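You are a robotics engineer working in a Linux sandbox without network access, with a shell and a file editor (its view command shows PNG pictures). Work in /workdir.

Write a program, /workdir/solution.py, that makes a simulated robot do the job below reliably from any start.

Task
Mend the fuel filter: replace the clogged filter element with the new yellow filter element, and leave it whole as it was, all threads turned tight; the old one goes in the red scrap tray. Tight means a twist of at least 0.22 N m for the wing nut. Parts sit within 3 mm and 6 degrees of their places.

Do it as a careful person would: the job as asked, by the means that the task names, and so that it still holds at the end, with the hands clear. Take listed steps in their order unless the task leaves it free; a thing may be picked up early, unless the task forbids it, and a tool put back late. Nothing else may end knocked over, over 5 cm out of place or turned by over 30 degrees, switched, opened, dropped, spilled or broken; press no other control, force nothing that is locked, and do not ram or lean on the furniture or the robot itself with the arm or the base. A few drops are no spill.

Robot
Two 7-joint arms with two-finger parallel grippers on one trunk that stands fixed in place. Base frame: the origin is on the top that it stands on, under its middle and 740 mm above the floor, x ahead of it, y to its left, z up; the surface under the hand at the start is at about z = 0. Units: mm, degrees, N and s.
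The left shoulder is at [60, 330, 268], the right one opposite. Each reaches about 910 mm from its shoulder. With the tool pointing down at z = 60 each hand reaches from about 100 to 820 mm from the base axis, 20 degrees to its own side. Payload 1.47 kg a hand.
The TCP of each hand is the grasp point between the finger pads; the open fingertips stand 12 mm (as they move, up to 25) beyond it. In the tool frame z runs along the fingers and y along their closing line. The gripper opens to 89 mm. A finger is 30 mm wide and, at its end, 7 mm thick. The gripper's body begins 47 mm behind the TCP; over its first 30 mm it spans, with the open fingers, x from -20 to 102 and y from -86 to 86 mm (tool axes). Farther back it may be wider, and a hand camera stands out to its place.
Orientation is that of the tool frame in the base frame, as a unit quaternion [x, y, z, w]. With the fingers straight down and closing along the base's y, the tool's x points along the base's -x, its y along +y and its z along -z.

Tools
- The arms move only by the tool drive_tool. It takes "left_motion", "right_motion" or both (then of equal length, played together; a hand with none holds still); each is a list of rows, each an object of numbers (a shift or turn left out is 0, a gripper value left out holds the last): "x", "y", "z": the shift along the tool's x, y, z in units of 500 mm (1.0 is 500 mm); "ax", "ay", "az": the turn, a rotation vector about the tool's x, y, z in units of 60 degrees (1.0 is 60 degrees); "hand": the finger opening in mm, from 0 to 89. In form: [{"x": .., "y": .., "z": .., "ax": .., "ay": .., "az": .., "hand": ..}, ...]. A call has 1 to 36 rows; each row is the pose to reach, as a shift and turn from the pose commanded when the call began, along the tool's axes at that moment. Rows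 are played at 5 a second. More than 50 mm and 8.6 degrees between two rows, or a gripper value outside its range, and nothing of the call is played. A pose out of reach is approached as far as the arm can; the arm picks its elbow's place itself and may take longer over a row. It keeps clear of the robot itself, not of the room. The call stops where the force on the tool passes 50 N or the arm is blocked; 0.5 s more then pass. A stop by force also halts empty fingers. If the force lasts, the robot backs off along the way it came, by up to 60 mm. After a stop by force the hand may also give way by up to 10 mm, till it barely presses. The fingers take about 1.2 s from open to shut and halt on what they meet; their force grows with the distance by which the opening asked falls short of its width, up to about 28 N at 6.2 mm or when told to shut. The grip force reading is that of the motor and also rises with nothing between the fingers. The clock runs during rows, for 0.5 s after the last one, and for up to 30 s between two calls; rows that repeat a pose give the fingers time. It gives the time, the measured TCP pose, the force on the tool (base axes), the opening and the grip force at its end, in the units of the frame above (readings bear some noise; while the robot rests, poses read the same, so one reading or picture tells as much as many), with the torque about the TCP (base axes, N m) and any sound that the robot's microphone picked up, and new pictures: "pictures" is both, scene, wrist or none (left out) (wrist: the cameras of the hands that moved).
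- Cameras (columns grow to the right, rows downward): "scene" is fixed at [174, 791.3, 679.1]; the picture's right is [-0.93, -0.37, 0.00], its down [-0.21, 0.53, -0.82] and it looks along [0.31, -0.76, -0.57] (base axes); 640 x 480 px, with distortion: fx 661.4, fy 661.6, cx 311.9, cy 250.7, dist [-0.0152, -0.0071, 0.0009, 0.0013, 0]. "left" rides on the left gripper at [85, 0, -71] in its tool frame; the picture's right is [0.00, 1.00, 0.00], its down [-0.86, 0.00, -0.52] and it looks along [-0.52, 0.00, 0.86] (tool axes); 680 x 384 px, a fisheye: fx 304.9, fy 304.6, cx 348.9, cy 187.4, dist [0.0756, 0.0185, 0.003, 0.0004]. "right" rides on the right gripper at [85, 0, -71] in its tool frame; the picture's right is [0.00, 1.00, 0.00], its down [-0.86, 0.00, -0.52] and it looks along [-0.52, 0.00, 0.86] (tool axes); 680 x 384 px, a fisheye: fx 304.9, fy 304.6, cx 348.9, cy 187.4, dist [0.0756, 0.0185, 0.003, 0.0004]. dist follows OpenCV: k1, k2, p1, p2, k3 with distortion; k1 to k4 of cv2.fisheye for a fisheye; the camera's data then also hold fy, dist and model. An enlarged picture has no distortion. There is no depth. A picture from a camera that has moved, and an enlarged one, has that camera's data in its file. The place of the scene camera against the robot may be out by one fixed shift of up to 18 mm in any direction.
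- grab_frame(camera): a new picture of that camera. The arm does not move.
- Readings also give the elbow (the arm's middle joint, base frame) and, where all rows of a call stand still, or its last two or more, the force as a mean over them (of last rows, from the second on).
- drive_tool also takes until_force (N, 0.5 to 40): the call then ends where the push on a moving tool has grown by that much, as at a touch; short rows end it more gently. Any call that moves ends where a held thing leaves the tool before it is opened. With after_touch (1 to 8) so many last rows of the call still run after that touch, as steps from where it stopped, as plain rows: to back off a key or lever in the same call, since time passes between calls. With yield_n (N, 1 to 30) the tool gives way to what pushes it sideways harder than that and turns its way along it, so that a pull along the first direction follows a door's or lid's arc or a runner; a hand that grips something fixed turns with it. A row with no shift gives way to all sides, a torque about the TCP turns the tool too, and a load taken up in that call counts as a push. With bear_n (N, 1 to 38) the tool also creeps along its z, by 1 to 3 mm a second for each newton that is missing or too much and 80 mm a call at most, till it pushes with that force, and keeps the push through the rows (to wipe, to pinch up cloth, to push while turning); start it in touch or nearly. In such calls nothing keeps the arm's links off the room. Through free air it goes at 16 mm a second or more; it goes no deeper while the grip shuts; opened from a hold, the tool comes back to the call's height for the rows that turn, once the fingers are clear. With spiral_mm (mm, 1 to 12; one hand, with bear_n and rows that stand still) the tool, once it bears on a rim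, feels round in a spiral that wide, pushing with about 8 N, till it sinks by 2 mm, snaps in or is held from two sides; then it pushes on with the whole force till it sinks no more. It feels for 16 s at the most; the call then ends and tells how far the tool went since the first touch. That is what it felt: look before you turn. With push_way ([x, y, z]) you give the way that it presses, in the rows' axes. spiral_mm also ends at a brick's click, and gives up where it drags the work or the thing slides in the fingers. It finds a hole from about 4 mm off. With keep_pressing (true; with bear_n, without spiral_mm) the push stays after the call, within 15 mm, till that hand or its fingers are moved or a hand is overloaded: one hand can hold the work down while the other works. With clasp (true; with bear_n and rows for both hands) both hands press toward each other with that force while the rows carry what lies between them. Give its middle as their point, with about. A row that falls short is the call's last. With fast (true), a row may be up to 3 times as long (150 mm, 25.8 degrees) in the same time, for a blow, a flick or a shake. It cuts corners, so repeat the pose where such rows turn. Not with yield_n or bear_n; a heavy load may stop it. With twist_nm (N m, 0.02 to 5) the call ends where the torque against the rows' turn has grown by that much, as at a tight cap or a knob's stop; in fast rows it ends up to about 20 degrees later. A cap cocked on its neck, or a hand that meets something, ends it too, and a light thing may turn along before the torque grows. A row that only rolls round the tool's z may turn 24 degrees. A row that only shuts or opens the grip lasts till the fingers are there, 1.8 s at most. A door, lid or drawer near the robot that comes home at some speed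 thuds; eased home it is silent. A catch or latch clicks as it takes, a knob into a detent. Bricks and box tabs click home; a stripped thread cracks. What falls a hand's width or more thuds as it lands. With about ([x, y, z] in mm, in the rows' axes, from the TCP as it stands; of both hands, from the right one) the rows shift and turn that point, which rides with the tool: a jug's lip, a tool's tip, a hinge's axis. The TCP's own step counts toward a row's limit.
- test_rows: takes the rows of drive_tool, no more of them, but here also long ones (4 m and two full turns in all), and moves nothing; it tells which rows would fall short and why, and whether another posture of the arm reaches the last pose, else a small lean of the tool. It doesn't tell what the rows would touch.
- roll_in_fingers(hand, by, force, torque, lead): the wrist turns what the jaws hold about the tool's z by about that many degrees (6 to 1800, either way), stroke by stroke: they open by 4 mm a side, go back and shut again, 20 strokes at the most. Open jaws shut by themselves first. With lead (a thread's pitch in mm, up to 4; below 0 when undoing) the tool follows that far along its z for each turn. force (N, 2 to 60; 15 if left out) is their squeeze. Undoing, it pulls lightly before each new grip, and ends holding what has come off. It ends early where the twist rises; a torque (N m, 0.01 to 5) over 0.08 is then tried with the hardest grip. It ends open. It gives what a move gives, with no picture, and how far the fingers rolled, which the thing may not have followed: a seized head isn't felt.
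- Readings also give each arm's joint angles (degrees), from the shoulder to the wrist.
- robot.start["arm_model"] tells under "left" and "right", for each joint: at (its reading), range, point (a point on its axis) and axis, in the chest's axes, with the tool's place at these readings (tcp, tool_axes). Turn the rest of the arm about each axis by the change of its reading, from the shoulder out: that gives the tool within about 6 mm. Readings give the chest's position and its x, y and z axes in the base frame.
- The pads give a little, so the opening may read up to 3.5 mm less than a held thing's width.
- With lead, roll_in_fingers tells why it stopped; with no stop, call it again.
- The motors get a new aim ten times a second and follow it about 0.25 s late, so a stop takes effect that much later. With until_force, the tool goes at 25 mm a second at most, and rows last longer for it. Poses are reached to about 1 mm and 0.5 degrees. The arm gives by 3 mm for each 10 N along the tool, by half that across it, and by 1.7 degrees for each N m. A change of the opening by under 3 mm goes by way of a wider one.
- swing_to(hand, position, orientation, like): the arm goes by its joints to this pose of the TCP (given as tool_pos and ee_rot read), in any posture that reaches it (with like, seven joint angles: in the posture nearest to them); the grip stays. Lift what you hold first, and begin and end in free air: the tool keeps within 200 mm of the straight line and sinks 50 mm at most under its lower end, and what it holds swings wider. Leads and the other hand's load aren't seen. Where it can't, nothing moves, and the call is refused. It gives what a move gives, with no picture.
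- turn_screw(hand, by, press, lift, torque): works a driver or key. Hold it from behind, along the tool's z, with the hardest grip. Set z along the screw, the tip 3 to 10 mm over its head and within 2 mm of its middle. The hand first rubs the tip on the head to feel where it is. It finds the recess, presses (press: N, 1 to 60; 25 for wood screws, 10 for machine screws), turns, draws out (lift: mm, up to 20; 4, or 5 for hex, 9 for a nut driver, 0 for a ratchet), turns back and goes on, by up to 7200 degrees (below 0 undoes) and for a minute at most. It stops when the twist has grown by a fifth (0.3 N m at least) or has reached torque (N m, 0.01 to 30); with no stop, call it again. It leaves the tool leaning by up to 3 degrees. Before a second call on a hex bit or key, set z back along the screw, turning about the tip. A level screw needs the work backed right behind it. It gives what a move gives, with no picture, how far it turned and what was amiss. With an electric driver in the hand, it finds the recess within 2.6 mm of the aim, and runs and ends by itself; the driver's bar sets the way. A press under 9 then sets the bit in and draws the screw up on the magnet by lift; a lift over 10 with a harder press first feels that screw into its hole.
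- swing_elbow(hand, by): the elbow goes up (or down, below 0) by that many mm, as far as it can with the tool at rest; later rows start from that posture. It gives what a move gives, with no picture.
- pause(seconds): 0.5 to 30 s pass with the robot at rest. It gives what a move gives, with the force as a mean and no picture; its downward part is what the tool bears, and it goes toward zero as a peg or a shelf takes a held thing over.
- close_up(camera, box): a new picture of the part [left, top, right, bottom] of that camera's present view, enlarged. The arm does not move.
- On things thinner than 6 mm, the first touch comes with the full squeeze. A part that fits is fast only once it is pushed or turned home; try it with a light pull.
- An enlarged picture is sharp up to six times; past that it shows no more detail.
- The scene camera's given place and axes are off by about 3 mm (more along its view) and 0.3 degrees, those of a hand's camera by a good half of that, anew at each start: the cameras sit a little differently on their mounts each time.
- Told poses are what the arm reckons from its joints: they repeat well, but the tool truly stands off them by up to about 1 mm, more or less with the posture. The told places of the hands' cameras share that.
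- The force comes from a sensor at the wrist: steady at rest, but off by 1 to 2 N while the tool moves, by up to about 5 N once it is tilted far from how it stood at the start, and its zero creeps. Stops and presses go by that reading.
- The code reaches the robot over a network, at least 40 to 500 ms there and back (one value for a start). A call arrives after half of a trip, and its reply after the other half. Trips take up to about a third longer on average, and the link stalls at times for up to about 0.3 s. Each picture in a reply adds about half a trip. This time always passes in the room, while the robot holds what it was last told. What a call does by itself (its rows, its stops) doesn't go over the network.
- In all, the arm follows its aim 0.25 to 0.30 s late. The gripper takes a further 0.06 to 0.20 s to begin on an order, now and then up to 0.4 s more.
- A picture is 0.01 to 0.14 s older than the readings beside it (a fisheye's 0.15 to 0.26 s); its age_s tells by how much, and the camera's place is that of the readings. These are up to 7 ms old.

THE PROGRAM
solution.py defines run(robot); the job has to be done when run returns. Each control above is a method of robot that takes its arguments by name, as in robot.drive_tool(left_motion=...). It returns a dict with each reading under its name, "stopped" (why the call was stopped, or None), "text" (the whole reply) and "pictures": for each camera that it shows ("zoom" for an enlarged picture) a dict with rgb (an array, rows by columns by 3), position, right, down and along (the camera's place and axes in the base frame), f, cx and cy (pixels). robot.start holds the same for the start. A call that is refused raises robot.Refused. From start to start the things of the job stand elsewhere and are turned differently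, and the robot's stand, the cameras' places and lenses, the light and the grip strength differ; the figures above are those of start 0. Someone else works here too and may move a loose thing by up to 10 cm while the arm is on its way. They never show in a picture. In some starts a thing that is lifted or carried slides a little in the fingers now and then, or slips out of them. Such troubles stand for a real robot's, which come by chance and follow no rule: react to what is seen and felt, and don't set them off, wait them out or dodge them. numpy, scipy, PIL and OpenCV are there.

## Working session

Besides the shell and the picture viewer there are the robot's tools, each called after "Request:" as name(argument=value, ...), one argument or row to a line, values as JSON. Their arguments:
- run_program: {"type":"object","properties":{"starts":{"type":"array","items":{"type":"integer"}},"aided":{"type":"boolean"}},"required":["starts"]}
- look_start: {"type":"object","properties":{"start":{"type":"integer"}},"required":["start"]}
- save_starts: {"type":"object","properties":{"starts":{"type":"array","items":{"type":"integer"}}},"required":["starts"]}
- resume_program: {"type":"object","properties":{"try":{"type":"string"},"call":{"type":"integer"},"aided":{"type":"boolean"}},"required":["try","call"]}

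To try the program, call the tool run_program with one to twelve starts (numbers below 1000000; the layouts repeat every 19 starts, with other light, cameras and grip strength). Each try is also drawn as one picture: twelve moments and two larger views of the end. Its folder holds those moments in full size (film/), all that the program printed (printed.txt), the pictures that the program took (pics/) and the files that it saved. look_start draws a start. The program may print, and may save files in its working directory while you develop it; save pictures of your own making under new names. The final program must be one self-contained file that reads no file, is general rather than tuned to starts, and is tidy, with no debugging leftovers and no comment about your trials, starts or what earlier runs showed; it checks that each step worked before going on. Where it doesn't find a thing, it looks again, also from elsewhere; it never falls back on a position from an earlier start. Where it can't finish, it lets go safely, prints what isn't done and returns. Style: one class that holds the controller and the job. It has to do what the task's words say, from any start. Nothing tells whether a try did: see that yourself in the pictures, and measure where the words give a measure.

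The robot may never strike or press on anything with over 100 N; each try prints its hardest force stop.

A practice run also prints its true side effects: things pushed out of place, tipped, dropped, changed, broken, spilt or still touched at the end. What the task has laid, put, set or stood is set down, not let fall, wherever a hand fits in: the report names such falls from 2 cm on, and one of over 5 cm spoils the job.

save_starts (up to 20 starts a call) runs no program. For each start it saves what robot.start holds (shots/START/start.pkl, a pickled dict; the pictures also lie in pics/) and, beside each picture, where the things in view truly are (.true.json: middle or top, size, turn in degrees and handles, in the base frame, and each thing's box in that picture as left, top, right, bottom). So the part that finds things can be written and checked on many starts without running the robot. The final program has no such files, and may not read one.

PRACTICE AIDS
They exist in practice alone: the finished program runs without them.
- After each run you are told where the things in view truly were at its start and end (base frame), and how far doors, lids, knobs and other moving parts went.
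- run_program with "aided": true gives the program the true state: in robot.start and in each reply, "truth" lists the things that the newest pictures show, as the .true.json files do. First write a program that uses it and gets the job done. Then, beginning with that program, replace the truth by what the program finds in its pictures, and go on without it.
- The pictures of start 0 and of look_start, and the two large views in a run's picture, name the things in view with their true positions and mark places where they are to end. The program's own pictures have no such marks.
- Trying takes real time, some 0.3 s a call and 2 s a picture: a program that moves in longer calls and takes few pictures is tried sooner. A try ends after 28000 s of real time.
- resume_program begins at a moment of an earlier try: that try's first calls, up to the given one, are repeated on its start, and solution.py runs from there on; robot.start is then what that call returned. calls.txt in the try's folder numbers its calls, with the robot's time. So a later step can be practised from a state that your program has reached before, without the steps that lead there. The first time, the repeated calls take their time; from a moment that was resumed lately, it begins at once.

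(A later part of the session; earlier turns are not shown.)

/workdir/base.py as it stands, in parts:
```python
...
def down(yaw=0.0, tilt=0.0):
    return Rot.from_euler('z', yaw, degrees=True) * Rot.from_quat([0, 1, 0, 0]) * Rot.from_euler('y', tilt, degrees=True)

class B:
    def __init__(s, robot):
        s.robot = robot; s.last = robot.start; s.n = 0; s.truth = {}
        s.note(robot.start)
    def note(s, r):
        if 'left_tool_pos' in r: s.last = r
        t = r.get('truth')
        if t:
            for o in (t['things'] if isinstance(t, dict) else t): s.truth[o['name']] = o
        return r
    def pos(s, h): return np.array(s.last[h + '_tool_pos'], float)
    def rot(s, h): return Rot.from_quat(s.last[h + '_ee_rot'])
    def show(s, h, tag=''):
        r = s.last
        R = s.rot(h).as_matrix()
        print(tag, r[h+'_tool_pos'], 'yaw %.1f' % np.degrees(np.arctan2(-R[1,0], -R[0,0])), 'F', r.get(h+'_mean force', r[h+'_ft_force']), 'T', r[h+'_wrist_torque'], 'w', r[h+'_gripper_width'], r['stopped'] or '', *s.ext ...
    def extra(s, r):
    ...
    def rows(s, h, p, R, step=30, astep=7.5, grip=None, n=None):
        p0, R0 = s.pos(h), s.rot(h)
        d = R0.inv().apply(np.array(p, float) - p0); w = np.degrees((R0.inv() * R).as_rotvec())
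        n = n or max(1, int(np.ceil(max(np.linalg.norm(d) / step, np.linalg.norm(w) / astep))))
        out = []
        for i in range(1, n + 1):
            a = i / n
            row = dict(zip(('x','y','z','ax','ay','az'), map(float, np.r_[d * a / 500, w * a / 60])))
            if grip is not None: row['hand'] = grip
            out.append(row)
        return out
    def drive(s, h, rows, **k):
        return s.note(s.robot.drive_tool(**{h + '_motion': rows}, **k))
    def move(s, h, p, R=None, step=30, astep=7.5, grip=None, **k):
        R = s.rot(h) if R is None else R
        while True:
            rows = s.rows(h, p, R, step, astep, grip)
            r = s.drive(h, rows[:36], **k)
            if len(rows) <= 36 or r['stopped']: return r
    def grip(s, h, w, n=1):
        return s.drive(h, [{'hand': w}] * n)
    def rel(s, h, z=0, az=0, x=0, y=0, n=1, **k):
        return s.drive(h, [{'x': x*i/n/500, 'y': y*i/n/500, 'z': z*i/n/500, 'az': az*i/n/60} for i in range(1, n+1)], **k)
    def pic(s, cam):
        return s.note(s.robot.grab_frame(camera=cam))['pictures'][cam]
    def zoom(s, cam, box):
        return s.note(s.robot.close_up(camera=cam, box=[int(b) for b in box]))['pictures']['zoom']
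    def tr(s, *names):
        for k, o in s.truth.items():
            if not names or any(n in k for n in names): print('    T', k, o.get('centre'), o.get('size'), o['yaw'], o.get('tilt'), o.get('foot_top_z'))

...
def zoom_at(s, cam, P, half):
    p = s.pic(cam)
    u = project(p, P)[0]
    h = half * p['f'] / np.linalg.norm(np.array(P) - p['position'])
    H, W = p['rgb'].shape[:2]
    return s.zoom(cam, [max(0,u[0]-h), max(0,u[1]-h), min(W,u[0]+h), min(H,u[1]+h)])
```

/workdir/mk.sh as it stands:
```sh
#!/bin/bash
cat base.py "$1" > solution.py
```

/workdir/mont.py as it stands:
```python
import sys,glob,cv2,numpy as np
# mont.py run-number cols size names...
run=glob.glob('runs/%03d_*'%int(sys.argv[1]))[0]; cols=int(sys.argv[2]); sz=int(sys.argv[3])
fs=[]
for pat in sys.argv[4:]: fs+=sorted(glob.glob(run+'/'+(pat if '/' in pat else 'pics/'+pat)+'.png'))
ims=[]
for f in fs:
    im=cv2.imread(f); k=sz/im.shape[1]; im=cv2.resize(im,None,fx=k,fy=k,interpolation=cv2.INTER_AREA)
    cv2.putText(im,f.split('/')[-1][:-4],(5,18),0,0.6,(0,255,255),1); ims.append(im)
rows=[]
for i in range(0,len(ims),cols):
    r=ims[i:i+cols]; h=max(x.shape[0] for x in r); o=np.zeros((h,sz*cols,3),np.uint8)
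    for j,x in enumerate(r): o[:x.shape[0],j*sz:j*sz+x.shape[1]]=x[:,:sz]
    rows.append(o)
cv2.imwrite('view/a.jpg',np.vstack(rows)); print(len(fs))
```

Request:
resume_program(
  try="runs/005_start0",
  call=67,
  aided=true,
)

```text
start 0: the program ran to its end; ended at 175 s after 27 calls; force stops 0; side effects: filter wing nut is still touched; picture: runs/006_start0/film.png
truly, at the start (base frame, mm): yellow filter element middle [472.0, 209.0, 36.0], turned 177.0 degrees; filter canister middle [305.0, 180.0, 108.0], turned -90.0 degrees; wing nut middle [305.0, 180.0, 177.0], turned -90.0 degrees; red scrap tray top [305.0, -105.0, 4.0], turned -90.0 degrees; scrap tray middle [305.0, -105.0, 18.0], turned -90.0 degrees
truly, at the end (base frame, mm): yellow filter element middle [472.0, 209.0, 36.0], turned 177.0 degrees; filter canister middle [305.0, 180.0, 108.0], turned -90.0 degrees; wing nut middle [305.0, 179.0, 207.0], turned -6.0 degrees; red scrap tray top [305.0, -105.0, 4.0], turned -90.0 degrees; scrap tray middle [305.0, -105.0, 18.0], turned -90.0 degrees; leaflet middle [654.0, 190.0, 133.0], turned -90.0 degrees
pull [305.3, 180.1, 199.3] yaw -0.1 F [0.74, 1.31, -4.42] T [-0.02, -0.02, 0.04] w 18.7 
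    T wing nut [305.0, 180.0, 183.0] [50.0, 19.0, 22.0] 177.0 0 [172.0, 194.0]
pull [305.0, 180.1, 199.9] yaw -0.3 F [0.18, 1.47, -4.28] T [0.03, -0.07, 0.04] w 18.7 
    T wing nut [305.0, 180.0, 184.0] [50.0, 19.0, 22.0] -4.0 0 [173.0, 195.0]
pull [305.1, 179.9, 200.9] yaw -0.1 F [0.59, 1.1, -4.19] T [0.07, -0.03, 0.04] w 18.7 
    T wing nut [305.0, 180.0, 184.0] [50.0, 19.0, 22.0] 176.0 0 [173.0, 195.0]
pull [305.0, 179.7, 202.8] yaw -0.5 F [-0.21, -0.01, -0.47] T [-0.02, -0.06, -0.01] w 18.7 
    T wing nut [305.0, 180.0, 186.0] [50.0, 19.0, 22.0] -6.0 0 [175.0, 197.0]
up [304.8, 179.3, 223.6] yaw -0.5 F [-0.2, -0.1, -0.4] T [0.01, -0.04, -0.01] w 18.7 
    T yellow filter element [472.0, 209.0, 36.0] [56.0, 56.0, 72.0] 177.0 0 [0.0, 72.0]
    T filter canister [305.0, 180.0, 108.0] [72.0, 72.0, 116.0] -90.0 0 [50.0, 166.0]
    T wing nut [305.0, 179.0, 207.0] [50.0, 19.0, 22.0] -6.0 0 [196.0, 218.0]
    T red scrap tray None [158.0, 118.0] -90.0 None None
    T scrap tray [305.0, -105.0, 18.0] [170.0, 130.0, 35.0] -90.0 0 [0.0, 35.0]
    T leaflet [654.0, 190.0, 133.0] [420.0, 193.0, 265.0] -90.0 0 [0.0, 265.0]
```

```bash
cd /workdir; cat > e5.py <<'EOF'
def run(robot):
    s = B(robot); h='right'
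    F = np.array([305,180,0.])
    s.move(h,[200,42,230],down(0)); s.move(h,[200,42,42],down(0)); s.show(h)
    s.move(h,[200,42,20],down(0),step=2,until_force=3); s.show(h,'touch')
    s.note(robot.pause(seconds=0.5)); s.show(h)
    s.grip(h,45); s.move(h,[200,42,110],down(0)); zoom_at(s,h,[200,42,10],45); s.tr('nut')
    s.move(h,[200,42,250],down(0),grip=89)
    s.move(h,F+[0,0,250],down(0)); zoom_at(s,h,F+[0,0,165],45)
    s.move(h,F+[0,0,200],down(0))
    s.move(h,F+[0,0,145],down(0),until_force=5); s.show(h,'down')
    s.grip(h,0); s.note(robot.pause(seconds=0.5)); s.show(h,'shut'); s.pic(h)
    s.rel(h,z=-10,n=5); s.note(robot.pause(seconds=0.5)); s.show(h,'lift'); s.pic(h); s.tr('can')
    s.move(h,F+[0,0,300],down(0),step=10); s.note(robot.pause(seconds=0.5)); s.show(h,'lift'); s.pic(h); s.pic('scene'); s.tr()
    s.move(h,[410,42,300],down(0)); s.move(h,[410,42,110],down(0)); s.show(h)
    s.move(h,[410,42,85],down(0),step=2,until_force=4); s.show(h,'touch')
    s.grip(h,89); s.move(h,[410,42,250],down(0)); s.pic(h)
    s.move(h,F+[0,0,250],down(0)); zoom_at(s,h,F+[0,0,145],50); s.tr()
    s.zoom('scene',[340,270,470,400])
EOF
./mk.sh e5.py
```

```text
(no output)
```

Request:
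resume_program(
  try="runs/006_start0",
  call=94,
  aided=true,
)

```text
start 0: the program ran to its end; ended at 229 s after 34 calls; force stops 0; side effects: none; picture: runs/007_start0/film.png
truly, at the start (base frame, mm): yellow filter element middle [472.0, 209.0, 36.0], turned 177.0 degrees; filter canister middle [305.0, 180.0, 108.0], turned -90.0 degrees; wing nut middle [305.0, 180.0, 177.0], turned -90.0 degrees; red scrap tray top [305.0, -105.0, 4.0], turned -90.0 degrees; scrap tray middle [305.0, -105.0, 18.0], turned -90.0 degrees
truly, at the end (base frame, mm): yellow filter element middle [472.0, 209.0, 36.0], turned 177.0 degrees; filter canister middle [306.0, 180.0, 108.0], turned -90.0 degrees; wing nut middle [201.0, 42.0, 11.0], turned -6.0 degrees; red scrap tray top [305.0, -105.0, 4.0], turned -90.0 degrees; scrap tray middle [305.0, -105.0, 18.0], turned -90.0 degrees; leaflet middle [654.0, 190.0, 133.0], turned -90.0 degrees
 [200.1, 42.2, 43.0] yaw 0.1 F [-0.1, 0.3, -0.2] T [-0.06, -0.01, 0.0] w 18.7 
touch [200.4, 41.9, 27.8] yaw 0.0 F [0.1, -0.6, 0.4] T [0.03, -0.01, 0.0] w 18.7 stopped in row 10 (right hand): the force on the tool changed by as much as was asked; the commanded pose now lies on the row's line, as far along as the tool got stopped in row 10 (right hand): the force on the tool changed by as much as was asked; the commanded pose now lies on the row's line, as far along as the tool got
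 [200.4, 42.0, 27.8] yaw 0.0 F [-0.12, -0.47, -0.01] T [0.04, -0.04, 0.0] w 18.7 
    T wing nut [201.0, 42.0, 11.0] [50.0, 19.0, 22.0] -6.0 0 [0.0, 22.0]
down [304.2, 179.6, 145.0] yaw -0.0 F [-0.3, -0.1, 0.1] T [0.01, -0.05, 0.0] w 88.4 
shut [304.6, 179.9, 145.2] yaw 0.1 F [0.11, 0.34, 0.08] T [0.01, 0.03, -0.02] w 72.0 
lift [304.6, 179.6, 153.5] yaw 0.1 F [-0.02, -0.14, -3.5] T [0.02, -0.02, 0.0] w 72.0 
    T filter canister [305.0, 180.0, 117.0] [72.0, 72.0, 116.0] -90.0 0 [59.0, 175.0]
lift [304.7, 179.5, 211.0] yaw 0.1 F [-0.05, -0.25, -0.1] T [0.01, -0.03, 0.0] w 0.0 
    T yellow filter element [472.0, 209.0, 36.0] [56.0, 56.0, 72.0] 177.0 0 [0.0, 72.0]
    T filter canister [306.0, 180.0, 108.0] [72.0, 72.0, 116.0] -90.0 0 [50.0, 166.0]
    T wing nut [201.0, 42.0, 11.0] [50.0, 19.0, 22.0] -6.0 0 [0.0, 22.0]
    T red scrap tray None [158.0, 118.0] -90.0 None None
    T scrap tray [305.0, -105.0, 18.0] [170.0, 130.0, 35.0] -90.0 0 [0.0, 35.0]
    T leaflet [654.0, 190.0, 133.0] [420.0, 193.0, 265.0] -90.0 0 [0.0, 265.0]
 [410.2, 41.2, 109.4] yaw 0.1 F [0.1, -0.2, 0.1] T [0.03, 0.01, 0.01] w 0.0 
touch [410.8, 42.5, 84.7] yaw -0.3 F [0.0, 0.0, -0.3] T [-0.02, -0.01, 0.0] w 0.0 
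    T yellow filter element [472.0, 209.0, 36.0] [56.0, 56.0, 72.0] 177.0 0 [0.0, 72.0]
    T filter canister [306.0, 180.0, 108.0] [72.0, 72.0, 116.0] -90.0 0 [50.0, 166.0]
    T wing nut [201.0, 42.0, 11.0] [50.0, 19.0, 22.0] -6.0 0 [0.0, 22.0]
    T red scrap tray None [158.0, 118.0] -90.0 None None
    T scrap tray [305.0, -105.0, 18.0] [170.0, 130.0, 35.0] -90.0 0 [0.0, 35.0]
    T leaflet [654.0, 190.0, 133.0] [420.0, 193.0, 265.0] -90.0 0 [0.0, 265.0]
    T work gloves [633.0, -242.0, 13.0] [270.0, 161.0, 26.0] -78.0 0 [0.0, 26.0]
```

```bash
cd /workdir; ls runs/007*/pics/*.png | tail -20 | xargs -n1 basename | tr '\n' ' '; tail -1 runs/007*/calls.txt; python3 mont.py 7 4 480 '*zoom' '*right'
```

```text
124_zoom.png 133_right.png 134_zoom.png 137_right.png 138_zoom.png 144_right.png 147_right.png 151_right.png 152_scene.png 159_right.png 161_right.png 162_zoom.png 163_zoom.png 128 228.8 s close_up
12
```

View /workdir/view/a.jpg

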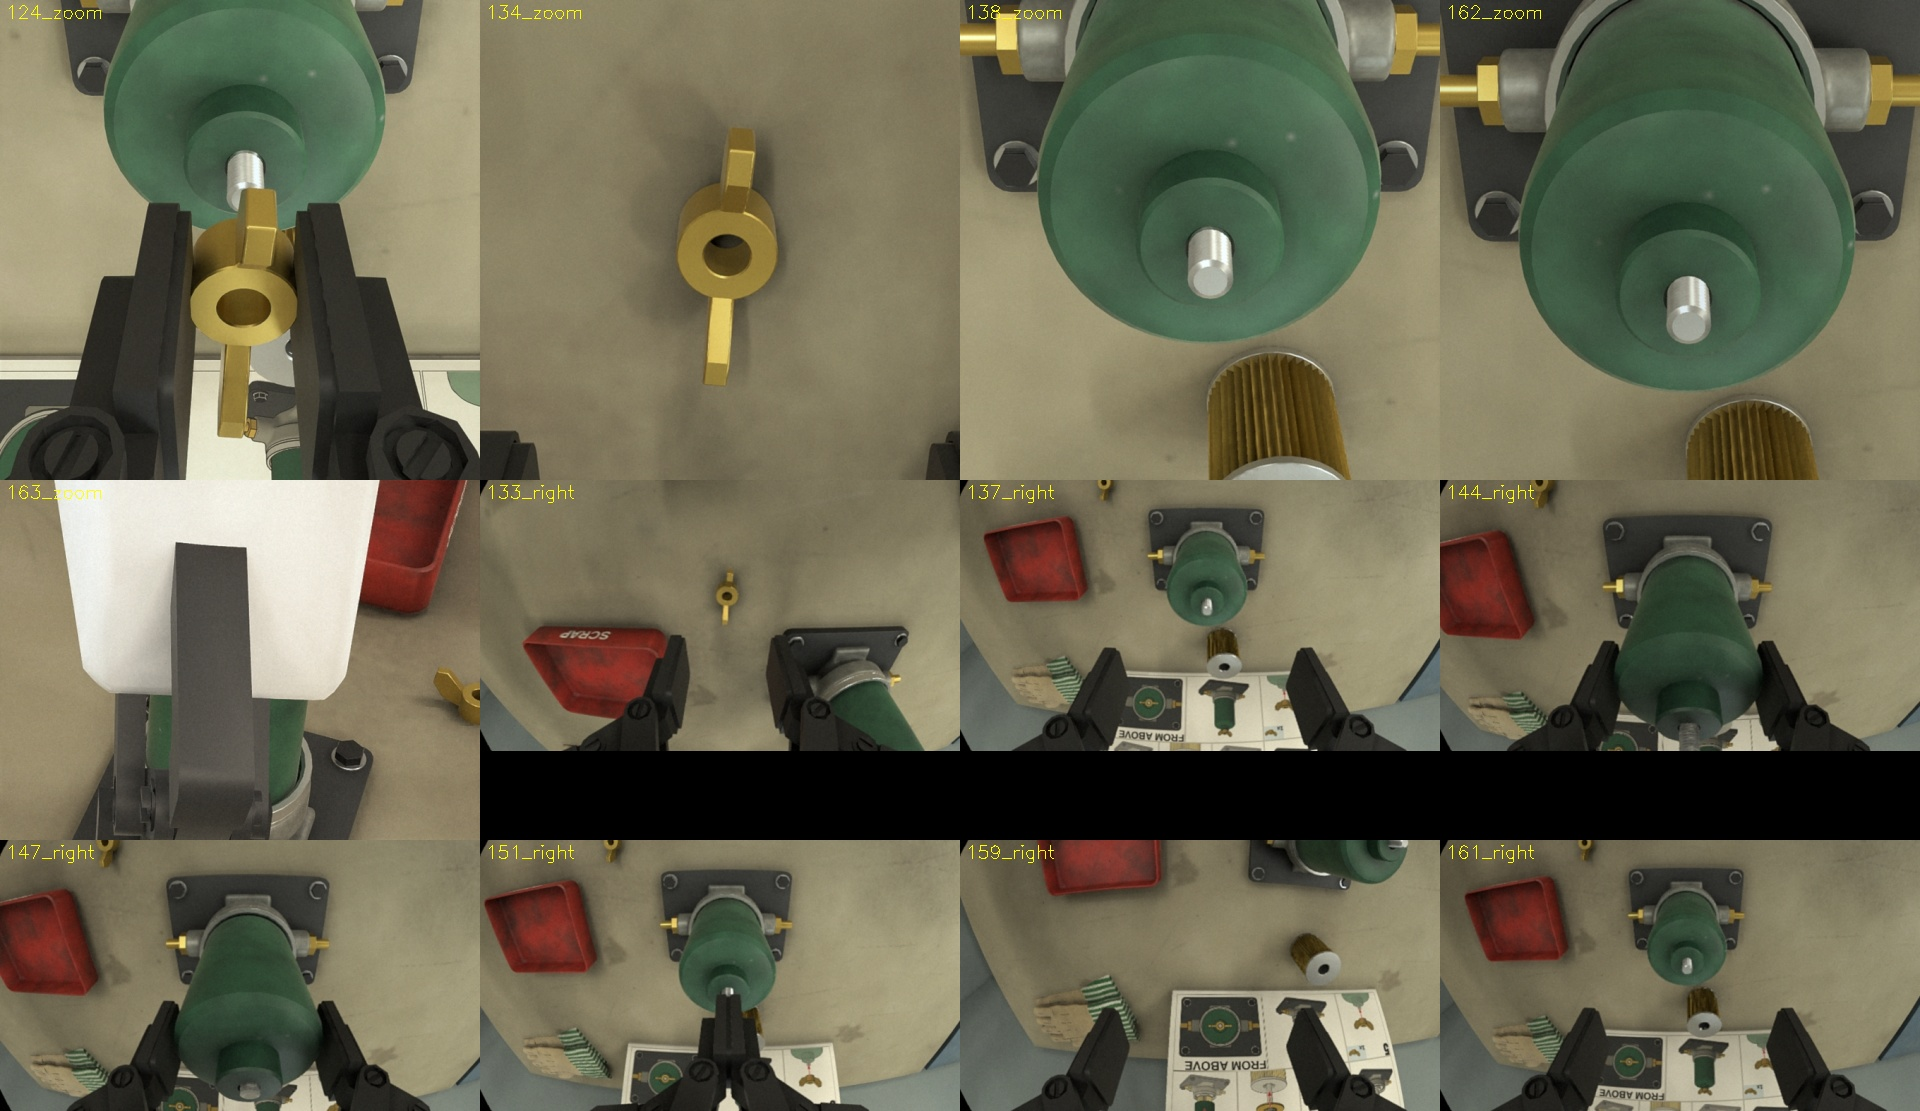

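```bash
cd /workdir; tail -36 runs/007*/calls.txt | tr '\n' ';'
```

```text
93 174.0 s grab_frame;94 174.7 s close_up;95 177.0 s drive_tool;96 179.3 s drive_tool;97 182.3 s drive_tool;98 183.7 s pause;99 185.4 s drive_tool;100 187.1 s drive_tool;101 187.5 s grab_frame;102 188.2 s close_up;103 190.4 s drive_tool;104 192.6 s drive_tool;105 193.0 s grab_frame;106 193.6 s close_up;107 195.2 s drive_tool;108 198.4 s drive_tool;109 200.7 s drive_tool;110 202.1 s pause;111 202.5 s grab_frame;112 204.6 s drive_tool;113 206.0 s pause;114 206.4 s grab_frame;115 208.9 s drive_tool;116 210.4 s pause;117 210.8 s grab_frame;118 211.4 s grab_frame;119 214.0 s drive_tool;120 216.3 s drive_tool;121 219.9 s drive_tool;122 222.2 s drive_tool;123 224.4 s drive_tool;124 224.8 s grab_frame;125 227.1 s drive_tool;126 227.6 s grab_frame;127 228.2 s close_up;128 228.8 s close_up;
```

```bash
cd /workdir; sed -i "s/r\['stopped'\] or '', \*s.extra(r))/*[l[:110] for l in s.extra(r)])/" base.py; cat > e6.py <<'EOF'
def run(robot):
    s = B(robot); h='right'
    F = np.array([305,180,0.])
    s.move(h,F+[0,0,200],down(0))
    s.move(h,F+[0,0,138],down(0),until_force=5); s.show(h,'down')
    s.grip(h,0); s.show(h,'shut')
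    for i in range(8):
        s.rel(h,z=-20,n=3); s.show(h,'lift')
    s.pic(h); s.pic('scene'); s.tr('can')
    s.move(h,[410,42,300],down(0)); s.show(h); s.move(h,[410,42,100],down(0)); s.show(h)
    s.move(h,[410,42,80],down(0),step=2,until_force=4); s.show(h,'touch')
    s.grip(h,89); s.move(h,[410,42,250],down(0)); s.pic(h)
    s.zoom('scene',[340,270,470,400])
    s.move(h,F+[0,0,250],down(0)); zoom_at(s,h,F+[0,0,145],50); s.tr()
    s.move(h,F+[-80,0,200],down(0,-25)); zoom_at(s,h,F+[0,0,145],50)
EOF
./mk.sh e6.py
```

```text
(no output)
```

Request:
resume_program(
  try="runs/007_start0",
  call=128,
  aided=true,
)

```text
start 0: the program ran to its end; ended at 270 s after 26 calls; force stops 1, the hardest at 70 N; side effects: none; picture: runs/008_start0/film.png
truly, at the start (base frame, mm): yellow filter element middle [472.0, 209.0, 36.0], turned 177.0 degrees; filter canister middle [305.0, 180.0, 108.0], turned -90.0 degrees; wing nut middle [305.0, 180.0, 177.0], turned -90.0 degrees; red scrap tray top [305.0, -105.0, 4.0], turned -90.0 degrees; scrap tray middle [305.0, -105.0, 18.0], turned -90.0 degrees
truly, at the end (base frame, mm): yellow filter element middle [472.0, 209.0, 36.0], turned 177.0 degrees; spring plate middle [542.0, 256.0, 13.0], turned 113.0 degrees; filter canister middle [411.0, 41.0, 58.0], turned -90.0 degrees; wing nut middle [201.0, 42.0, 11.0], turned -6.0 degrees; clogged filter element middle [305.0, 181.0, 94.0], turned -90.0 degrees; red scrap tray top [305.0, -105.0, 4.0], turned -90.0 degrees; scrap tray middle [305.0, -105.0, 18.0], turned -90.0 degrees; leaflet middle [654.0, 190.0, 133.0], turned -90.0 degrees
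down [304.7, 179.6, 136.6] yaw -0.1 F [-0.2, -0.2, -0.1] T [0.01, -0.03, -0.01] w 88.7
shut [304.4, 179.7, 136.9] yaw -0.1 F [-0.24, -0.25, -0.13] T [0.04, -0.01, 0.0] w 56.0
lift [303.5, 179.9, 157.0] yaw -0.1 F [-0.4, 0.0, -0.8] T [0.0, -0.06, -0.01] w 46.1
lift [304.2, 180.0, 176.9] yaw -0.1 F [0.3, -0.4, -0.6] T [0.03, -0.02, 0.0] w 20.0
lift [304.1, 179.8, 196.8] yaw -0.1 F [-0.2, -0.4, -0.8] T [0.04, -0.06, 0.0] w 20.0
lift [304.2, 180.0, 217.3] yaw -0.1 F [-0.2, -0.3, -0.7] T [0.04, -0.03, 0.0] w 20.0
lift [304.2, 179.9, 237.6] yaw -0.1 F [0.2, 0.1, -0.6] T [-0.03, 0.04, 0.0] w 20.0
lift [304.3, 179.6, 256.9] yaw -0.1 F [-0.3, -0.5, -0.6] T [0.06, -0.04, 0.0] w 20.0
lift [304.4, 179.5, 277.3] yaw -0.1 F [-0.5, -0.7, -0.8] T [0.07, -0.08, -0.01] w 20.0
lift [304.5, 179.5, 297.3] yaw -0.1 F [-0.4, -0.5, -1.1] T [0.06, -0.07, 0.0] w 20.0
    T filter canister [411.0, 41.0, 58.0] [72.0, 72.0, 116.0] -90.0 0 [0.0, 116.0]
 [410.1, 42.6, 300.4] yaw 0.1 F [-0.5, -0.1, -0.5] T [0.0, -0.06, 0.0] w 20.0
 [418.6, 50.5, 144.0] yaw -0.0 F [-0.4, -0.3, 1.8] T [-0.04, 0.03, 0.0] w 20.0 stops so far: 1, the hardest at 70 N stopped in row 7 (right hand): the force on the tool passed its limit at 70 N (the readings are from after the
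touch [418.8, 50.9, 144.0] yaw -0.0 F [-0.3, -0.5, 1.0] T [0.03, -0.02, 0.0] w 20.0 stops so far: 1, the hardest at 70 N stopped in row 3 (right hand): the force on the tool changed by as much as was asked; the commanded pose now l
    T yellow filter element [472.0, 209.0, 36.0] [56.0, 56.0, 72.0] 177.0 0 [0.0, 72.0]
    T filter canister [411.0, 41.0, 58.0] [72.0, 72.0, 116.0] -90.0 0 [0.0, 116.0]
    T wing nut [201.0, 42.0, 11.0] [50.0, 19.0, 22.0] -6.0 0 [0.0, 22.0]
    T clogged filter element [305.0, 181.0, 94.0] [56.0, 56.0, 72.0] -90.0 0 [58.0, 130.0]
    T red scrap tray None [158.0, 118.0] -90.0 None None
    T leaflet [654.0, 190.0, 133.0] [420.0, 193.0, 265.0] -90.0 0 [0.0, 265.0]
    T scrap tray [305.0, -105.0, 18.0] [170.0, 130.0, 35.0] -90.0 0 [0.0, 35.0]
    T spring plate [542.0, 256.0, 13.0] [42.0, 42.0, 17.0] 113.0 127 [-12.0, 38.0]
    T work gloves [633.0, -242.0, 13.0] [270.0, 161.0, 26.0] -78.0 0 [0.0, 26.0]
```

```bash
cd /workdir; tail -1 runs/008*/calls.txt; python3 mont.py 8 3 600 '*zoom' '*right' '*scene'
```

```text
154 269.6 s close_up
9
```

View /workdir/view/a.jpg

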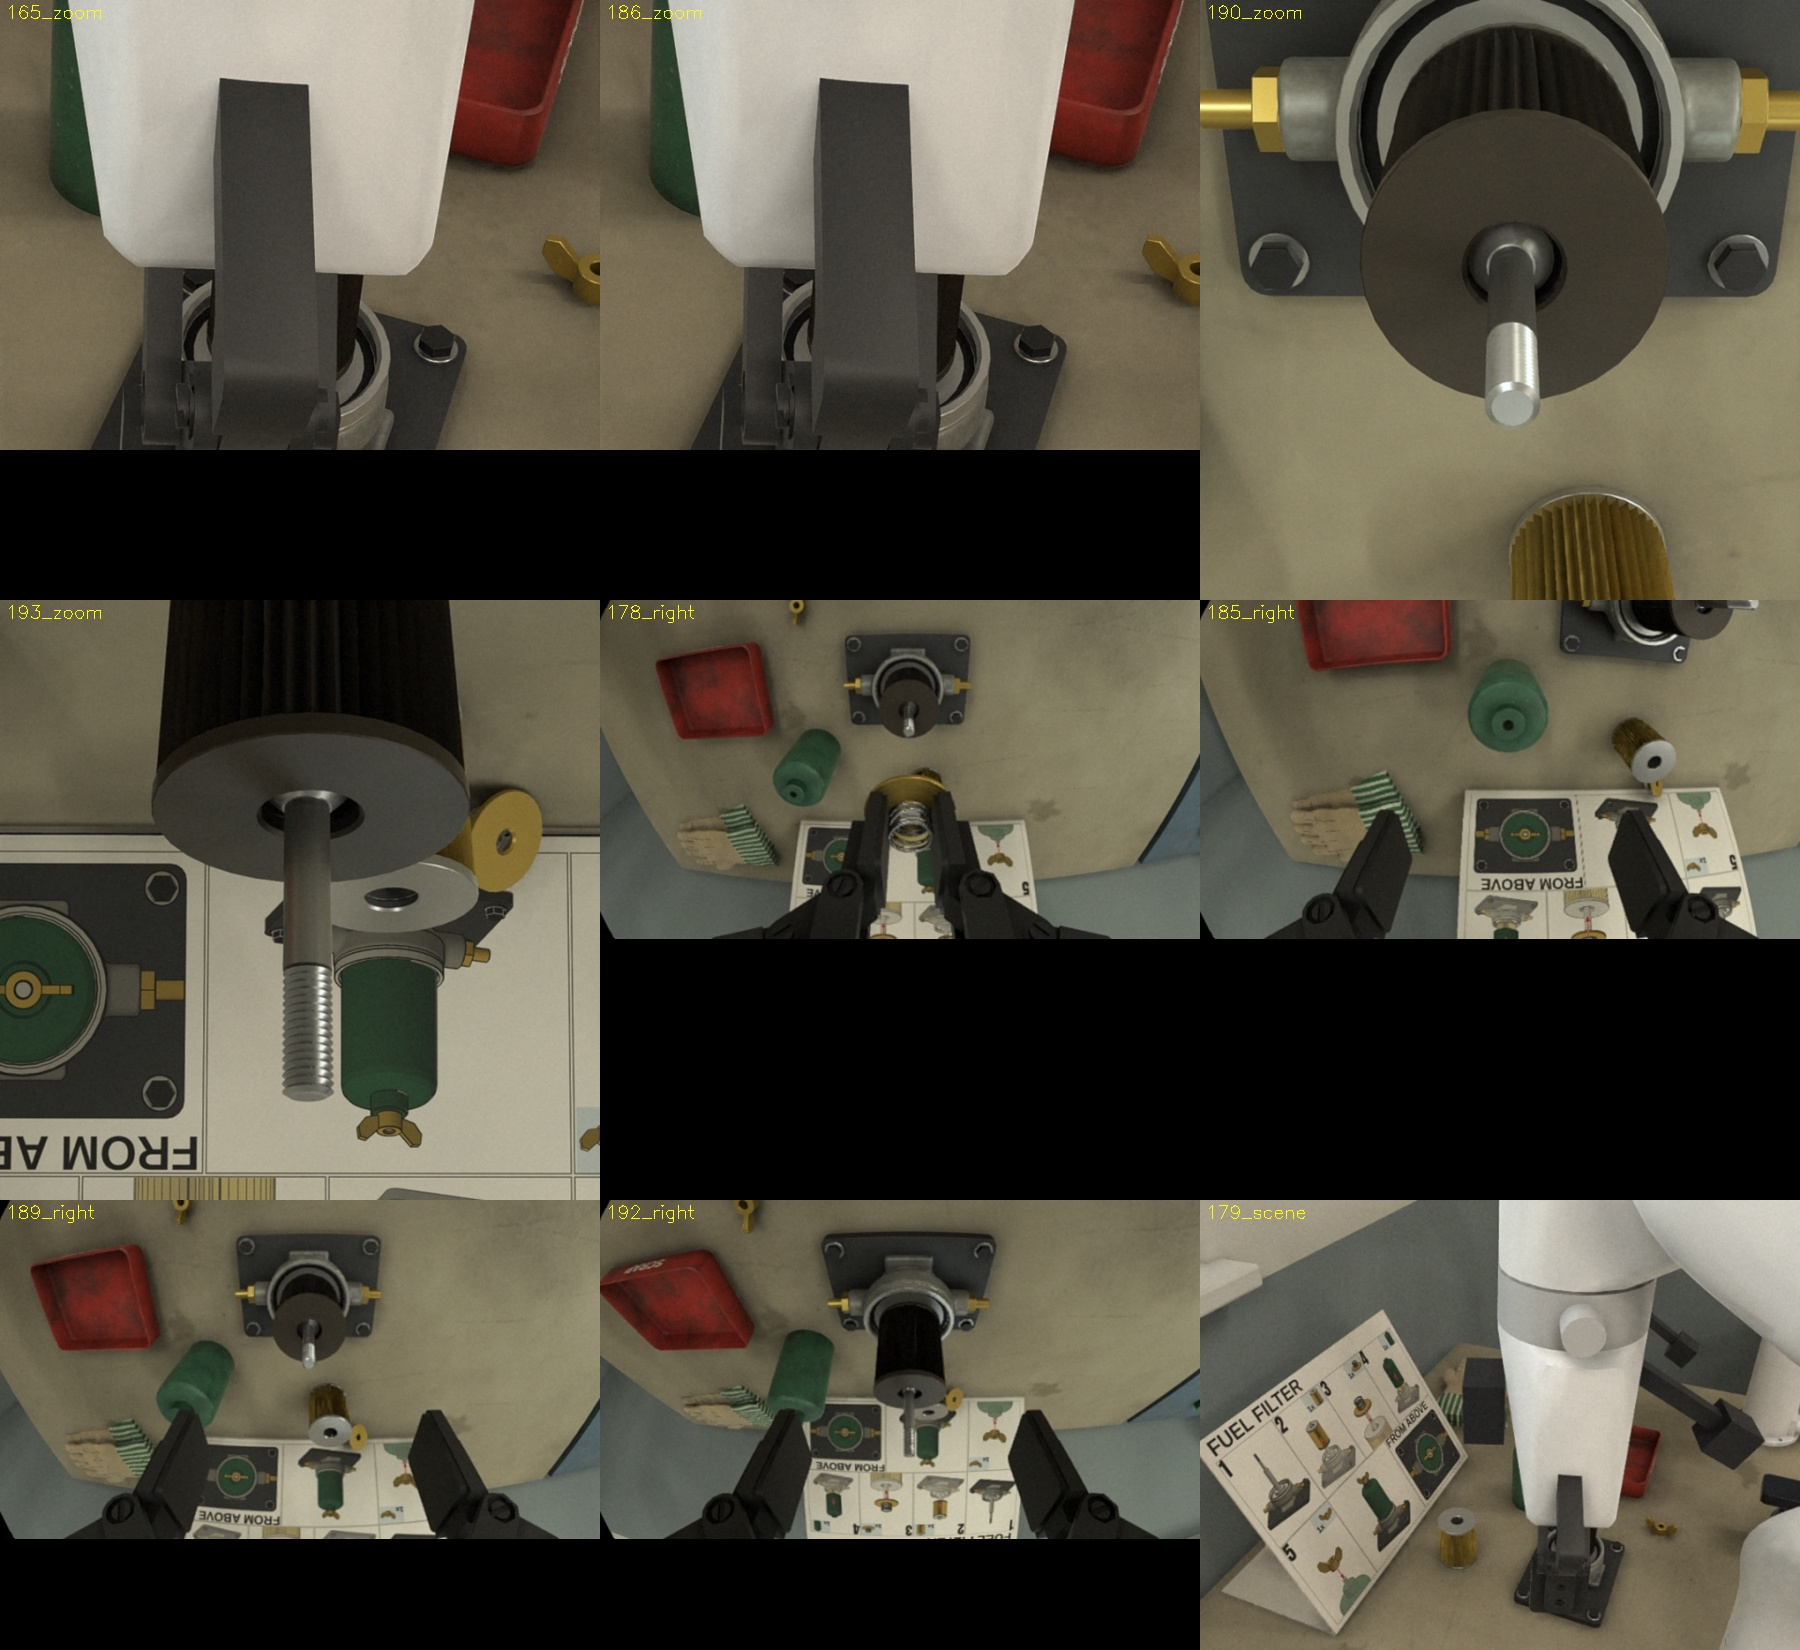

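```bash
cd /workdir; python3 - <<'EOF'
s=open('base.py').read()
s=s.replace("""        s.note(robot.start)
""","""        s.note(robot.start)
        s.cmd = {h: (s.pos(h), s.rot(h)) for h in ('left','right')}
""")
s=s.replace("p0, R0 = s.pos(h), s.rot(h)","p0, R0 = s.cmd[h]")
s=s.replace("""        return s.note(s.robot.drive_tool(**{h + '_motion': rows}, **k))
""","""        r = s.note(s.robot.drive_tool(**{h + '_motion': rows}, **k))
        p0, R0 = s.cmd[h]; w = rows[-1]
        p = p0 + R0.apply([w.get(a,0)*500 for a in 'xyz']); R = R0 * Rot.from_rotvec([w.get(a,0)*60 for a in ('ax','ay','az')], degrees=True)
        m, M = s.pos(h), s.rot(h)
        if r['stopped'] or 'bear_n' in k or np.linalg.norm(m-p) > 5: p, R = m, M
        elif np.linalg.norm(r[h+'_ft_force']) < 1.2:
            p = p + 0.2*(m-p); R = R * Rot.from_rotvec(0.2*(R.inv()*M).as_rotvec())
        s.cmd[h] = (p, R)
        return r
    def rest(s, h, tag=None):
        s.note(s.robot.pause(seconds=0.5))
        if tag: s.show(h, tag)
        return np.array(s.last[h+'_mean force'])
""")
s=s.replace("R = s.rot(h) if R is None else R","R = s.cmd[h][1] if R is None else R")
open('base.py','w').write(s)
EOF
cat > e7.py <<'EOF'
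class Lost(Exception): pass
class J(B):
    def w(s,h): return s.last[h+'_gripper_width']
    def where(s, name, h):
        s.truth.pop(name, None); s.pic(h)
        if name not in s.truth: s.pic('scene')
        o = s.truth[name]; s.tr(name)
        return np.array([*o['centre'][:2], o['foot_top_z'][0]]), o
    def go(s,h,p,R=None,width=None,**k):
        r = s.move(h,p,R,**k)
        if r['stopped'] and 'until_force' not in k: s.show(h,'STOP'); print(r['stopped'])
        if width and abs(s.w(h)-width) > 3:
            s.show(h,'LOST'); print('   time', r['time'], 'target', p); s.rest(h); s.pic(h); s.pic('scene'); s.tr(); raise Lost()
        return r
    def take(s,h,p,up,width,opening,R,top):
        s.go(h,[p[0],p[1],top],R,grip=opening); s.go(h,[p[0],p[1],p[2]+up+45],R)
        s.go(h,[p[0],p[1],p[2]+up],R,step=5,until_force=4); s.show(h,'at')
        s.grip(h,0); s.rest(h,'shut')
        s.go(h,[p[0],p[1],p[2]+up+6],R,step=2,width=width); s.rest(h,'up6')
        s.go(h,[p[0],p[1],top],R,step=15,width=width); s.rest(h,'up')
    def put(s,h,p,up,width,opening,R,top,slow=12):
        s.go(h,[p[0],p[1],top],R,width=width); s.pic(h); s.tr(s.cur)
        s.go(h,[p[0],p[1],p[2]+up+slow],R,width=width)
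        s.go(h,[p[0],p[1],p[2]+up-4],R,step=3,until_force=4,width=width); s.rest(h,'put')
        s.grip(h,opening); s.go(h,[p[0],p[1],top],R); s.where(s.cur,h)
    def unscrew(s,F):
        h='right'
        s.go(h,F+[0,0,260],down(0)); s.go(h,F+[0,0,260],down(-90),grip=45); s.go(h,F+[0,0,193],down(-90))
        s.grip(h,0); s.rel(h,az=-90,z=-0.3,n=6)
        for i in range(16):
            s.grip(h,66); s.rel(h,az=180,n=8); s.grip(h,0); s.rel(h,az=-180,z=-0.625,n=10)
            if i<9: continue
            s.drive(h,[{'z':-2/500}]*4)
            if s.last[h+'_mean force'][2] > -2: break
            s.rel(h,z=2)
        print('strokes',i+1); s.show(h)
    def screw(s,F):
        h='right'
        s.go(h,F+[0,0,230],down(0),width=19); s.go(h,F+[0,0,210],down(0),width=19)
        s.go(h,F+[0,0,195],down(0),step=1,until_force=3); s.rest(h,'nut touch'); s.where('wing nut',h)
        for i in range(18):
            s.rel(h,az=180,z=0.625,n=12,twist_nm=0.3)
            st = s.last['stopped']
            if i<3 or st: s.rest(h,'turned'); s.where('wing nut',h)
            if st: print(st); break
            if i<3:
                s.drive(h,[{'z':-2/500}]*4); s.show(h,'pull'); s.rel(h,z=2)
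            s.grip(h,66); s.rel(h,az=-180,n=8); s.grip(h,0)
        for i in range(6):
            s.rel(h,az=2); s.rest(h,'more')
            if abs(s.last[h+'_wrist_torque'][2])>0.5: break
        s.grip(h,66); s.go(h,F+[0,0,260]); s.where('wing nut',h)
def run(robot):
    s = J(robot); h='right'; R=down(0)
    F = np.array([*s.truth['wing nut']['centre'][:2],0.])
    s.go('left',[250,520,400],down(20))
    try:
        s.unscrew(F)
        s.cur='wing nut'; s.go(h,F+[0,0,225],R,width=19); s.put(h,F+[-100,-138,0],27,19,45,R,225)
        s.cur='filter canister'; s.take(h,F+[0,0,50],88,72,89,R,280); s.put(h,F+[90,-138,0],88,72,89,R,280)
        s.cur='spring plate'; s.go(h,F+[0,0,250],R); zoom_at(s,h,F+[0,0,140],45); s.where(s.cur,h)
        s.take(h,F+[0,0,130],30,20,45,R,225); s.put(h,F+[-20,-138,0],30,20,45,R,225)
        s.cur='clogged filter element'; s.take(h,F+[0,0,58],75,56,80,R,270)
        T=np.array(s.truth['red scrap tray']['top']); s.put(h,T,75,56,75,R,270)
        l='left'; s.cur='yellow filter element'; p,_=s.where(s.cur,l)
        s.take(l,p,75,56,85,R,270); s.put(l,F+[0,0,58],75,56,75,R,270,slow=125); s.go(l,[250,520,400],down(20))
        s.cur='spring plate'; s.go(h,F+[-20,-138,225],R); p,_=s.where(s.cur,h); s.take(h,p,30,20,45,R,225); s.put(h,F+[0,0,130],30,20,45,R,225,slow=52)
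        s.cur='filter canister'; s.go(h,F+[90,-138,280],R); p,_=s.where(s.cur,h); s.take(h,p,88,72,89,R,280); s.put(h,F+[0,0,50],88,72,89,R,280,slow=130)
        s.cur='wing nut'; s.go(h,F+[-100,-138,225],R); p,o=s.where(s.cur,h); s.take(h,p,27,19,45,down((o['yaw']+90)%180-90),225)
        s.screw(F)
    except Lost: pass
EOF
./mk.sh e7.py
```

```text
(no output)
```

Request:
run_program(
  starts=[4],
  aided=true,
)

```text
start 4: the program ran to its end; ended at 479 s after 276 calls; force stops 0; side effects: none; picture: runs/009_start4/film.png
truly, at the start (base frame, mm): yellow filter element middle [299.0, 242.0, 36.0], turned 143.0 degrees; filter canister middle [305.0, 80.0, 108.0], turned -90.0 degrees; wing nut middle [305.0, 80.0, 177.0], turned -90.0 degrees; red scrap tray top [305.0, -205.0, 4.0], turned -90.0 degrees; scrap tray middle [305.0, -205.0, 18.0], turned -90.0 degrees; leaflet middle [540.0, 326.0, 133.0], turned -87.0 degrees
truly, at the end (base frame, mm): yellow filter element middle [305.0, 79.0, 94.0], turned 143.0 degrees; spring plate middle [304.0, 80.0, 139.0], turned -90.0 degrees; filter canister middle [306.0, 80.0, 108.0], turned -90.0 degrees; wing nut middle [305.0, 80.0, 177.0], turned -32.0 degrees; clogged filter element middle [306.0, -204.0, 40.0], turned -90.0 degrees; red scrap tray top [305.0, -205.0, 4.0], turned -90.0 degrees; leaflet middle [540.0, 326.0, 133.0], turned -87.0 degrees; scrap tray middle [305.0, -205.0, 18.0], turned -90.0 degrees
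-3.34] T [0.1, 0.09, -0.01] w 72.1
    T filter canister [306.0, 80.0, 251.0] [72.0, 72.0, 116.0] -90.0 0 [193.0, 309.0]
put [305.5, 79.9, 137.5] yaw -0.2 F [0.61, -0.69, -2.58] T [0.06, 0.14, 0.0] w 72.1
    T filter canister [306.0, 80.0, 108.0] [72.0, 72.0, 116.0] -90.0 0 [50.0, 166.0]
    T wing nut [206.0, -59.0, 11.0] [50.0, 19.0, 22.0] 1.0 0 [0.0, 22.0]
at [205.7, -59.4, 27.0] yaw 1.0 F [0.4, -1.1, -0.3] T [0.16, 0.05, 0.0] w 45.2
shut [205.9, -59.3, 27.1] yaw 1.0 F [0.48, -0.98, 0.11] T [0.16, 0.03, 0.0] w 18.7
up6 [206.0, -59.2, 33.2] yaw 1.0 F [0.53, -0.73, -0.28] T [0.11, 0.05, 0.0] w 18.7
up [206.1, -59.4, 225.1] yaw 1.0 F [0.57, -0.74, -0.4] T [0.11, 0.08, -0.01] w 18.7
nut touch [305.5, 80.0, 201.0] yaw 0.1 F [1.16, -0.53, -1.18] T [0.14, 0.05, 0.0] w 18.7
    T wing nut [305.0, 80.0, 185.0] [50.0, 19.0, 22.0] 0.0 0 [174.0, 196.0]
turned [304.9, 79.9, 200.2] yaw -179.9 F [0.35, -0.41, 0.16] T [0.08, 0.05, -0.04] w 18.7
    T wing nut [305.0, 80.0, 184.0] [50.0, 19.0, 22.0] -180.0 0 [173.0, 195.0]
pull [304.9, 79.9, 200.3] yaw -179.9 F [1.31, 0.97, -4.73] T [0.15, 0.07, -0.04] w 18.7
turned [305.1, 80.0, 199.6] yaw 179.9 F [0.59, -0.69, -0.01] T [0.11, 0.11, -0.04] w 18.7
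    T wing nut [305.0, 80.0, 183.0] [50.0, 19.0, 22.0] 0.0 0 [172.0, 194.0]
pull [305.1, 80.0, 199.6] yaw 179.9 F [1.52, 0.8, -4.78] T [0.11, 0.03, -0.04] w 18.7
turned [305.6, 79.9, 199.0] yaw 180.0 F [0.4, -0.53, 0.18] T [0.14, 0.09, -0.01] w 18.7
    T wing nut [305.0, 80.0, 183.0] [50.0, 19.0, 22.0] -180.0 0 [172.0, 194.0]
pull [305.6, 79.9, 199.0] yaw 180.0 F [1.26, 0.93, -4.72] T [0.08, 0.0, -0.02] w 18.7
turned [305.2, 79.7, 193.6] yaw -44.7 F [1.56, -1.68, -0.22] T [0.08, 0.08, -0.16] w 18.4
    T wing nut [305.0, 80.0, 177.0] [50.0, 19.0, 22.0] -30.0 0 [166.0, 188.0]
stopped in row 5 (right hand): the torque grew by the amount asked; the commanded pose is now the measured one
more [305.0, 79.9, 193.6] yaw -46.6 F [0.83, -0.88, -0.24] T [0.11, 0.06, -0.09] w 18.0
more [304.9, 79.9, 193.6] yaw -48.4 F [0.48, -0.65, -0.32] T [0.07, 0.07, -0.09] w 18.0
more [304.9, 79.9, 193.6] yaw -50.3 F [0.46, -0.56, -0.28] T [0.12, 0.08, -0.08] w 17.7
more [304.9, 79.9, 193.6] yaw -52.2 F [0.54, -0.57, -0.25] T [0.05, 0.07, -0.01] w 17.7
more [304.9, 80.0, 193.6] yaw -53.7 F [0.59, -0.79, -0.39] T [0.17, 0.16, 0.42] w 17.7
more [304.9, 80.0, 193.6] yaw -55.5 F [0.96, -1.14, -0.18] T [0.2, 0.2, 0.61] w 18.0
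    T wing nut [305.0, 80.0, 177.0] [50.0, 19.0, 22.0] -32.0 0 [166.0, 188.0]
```

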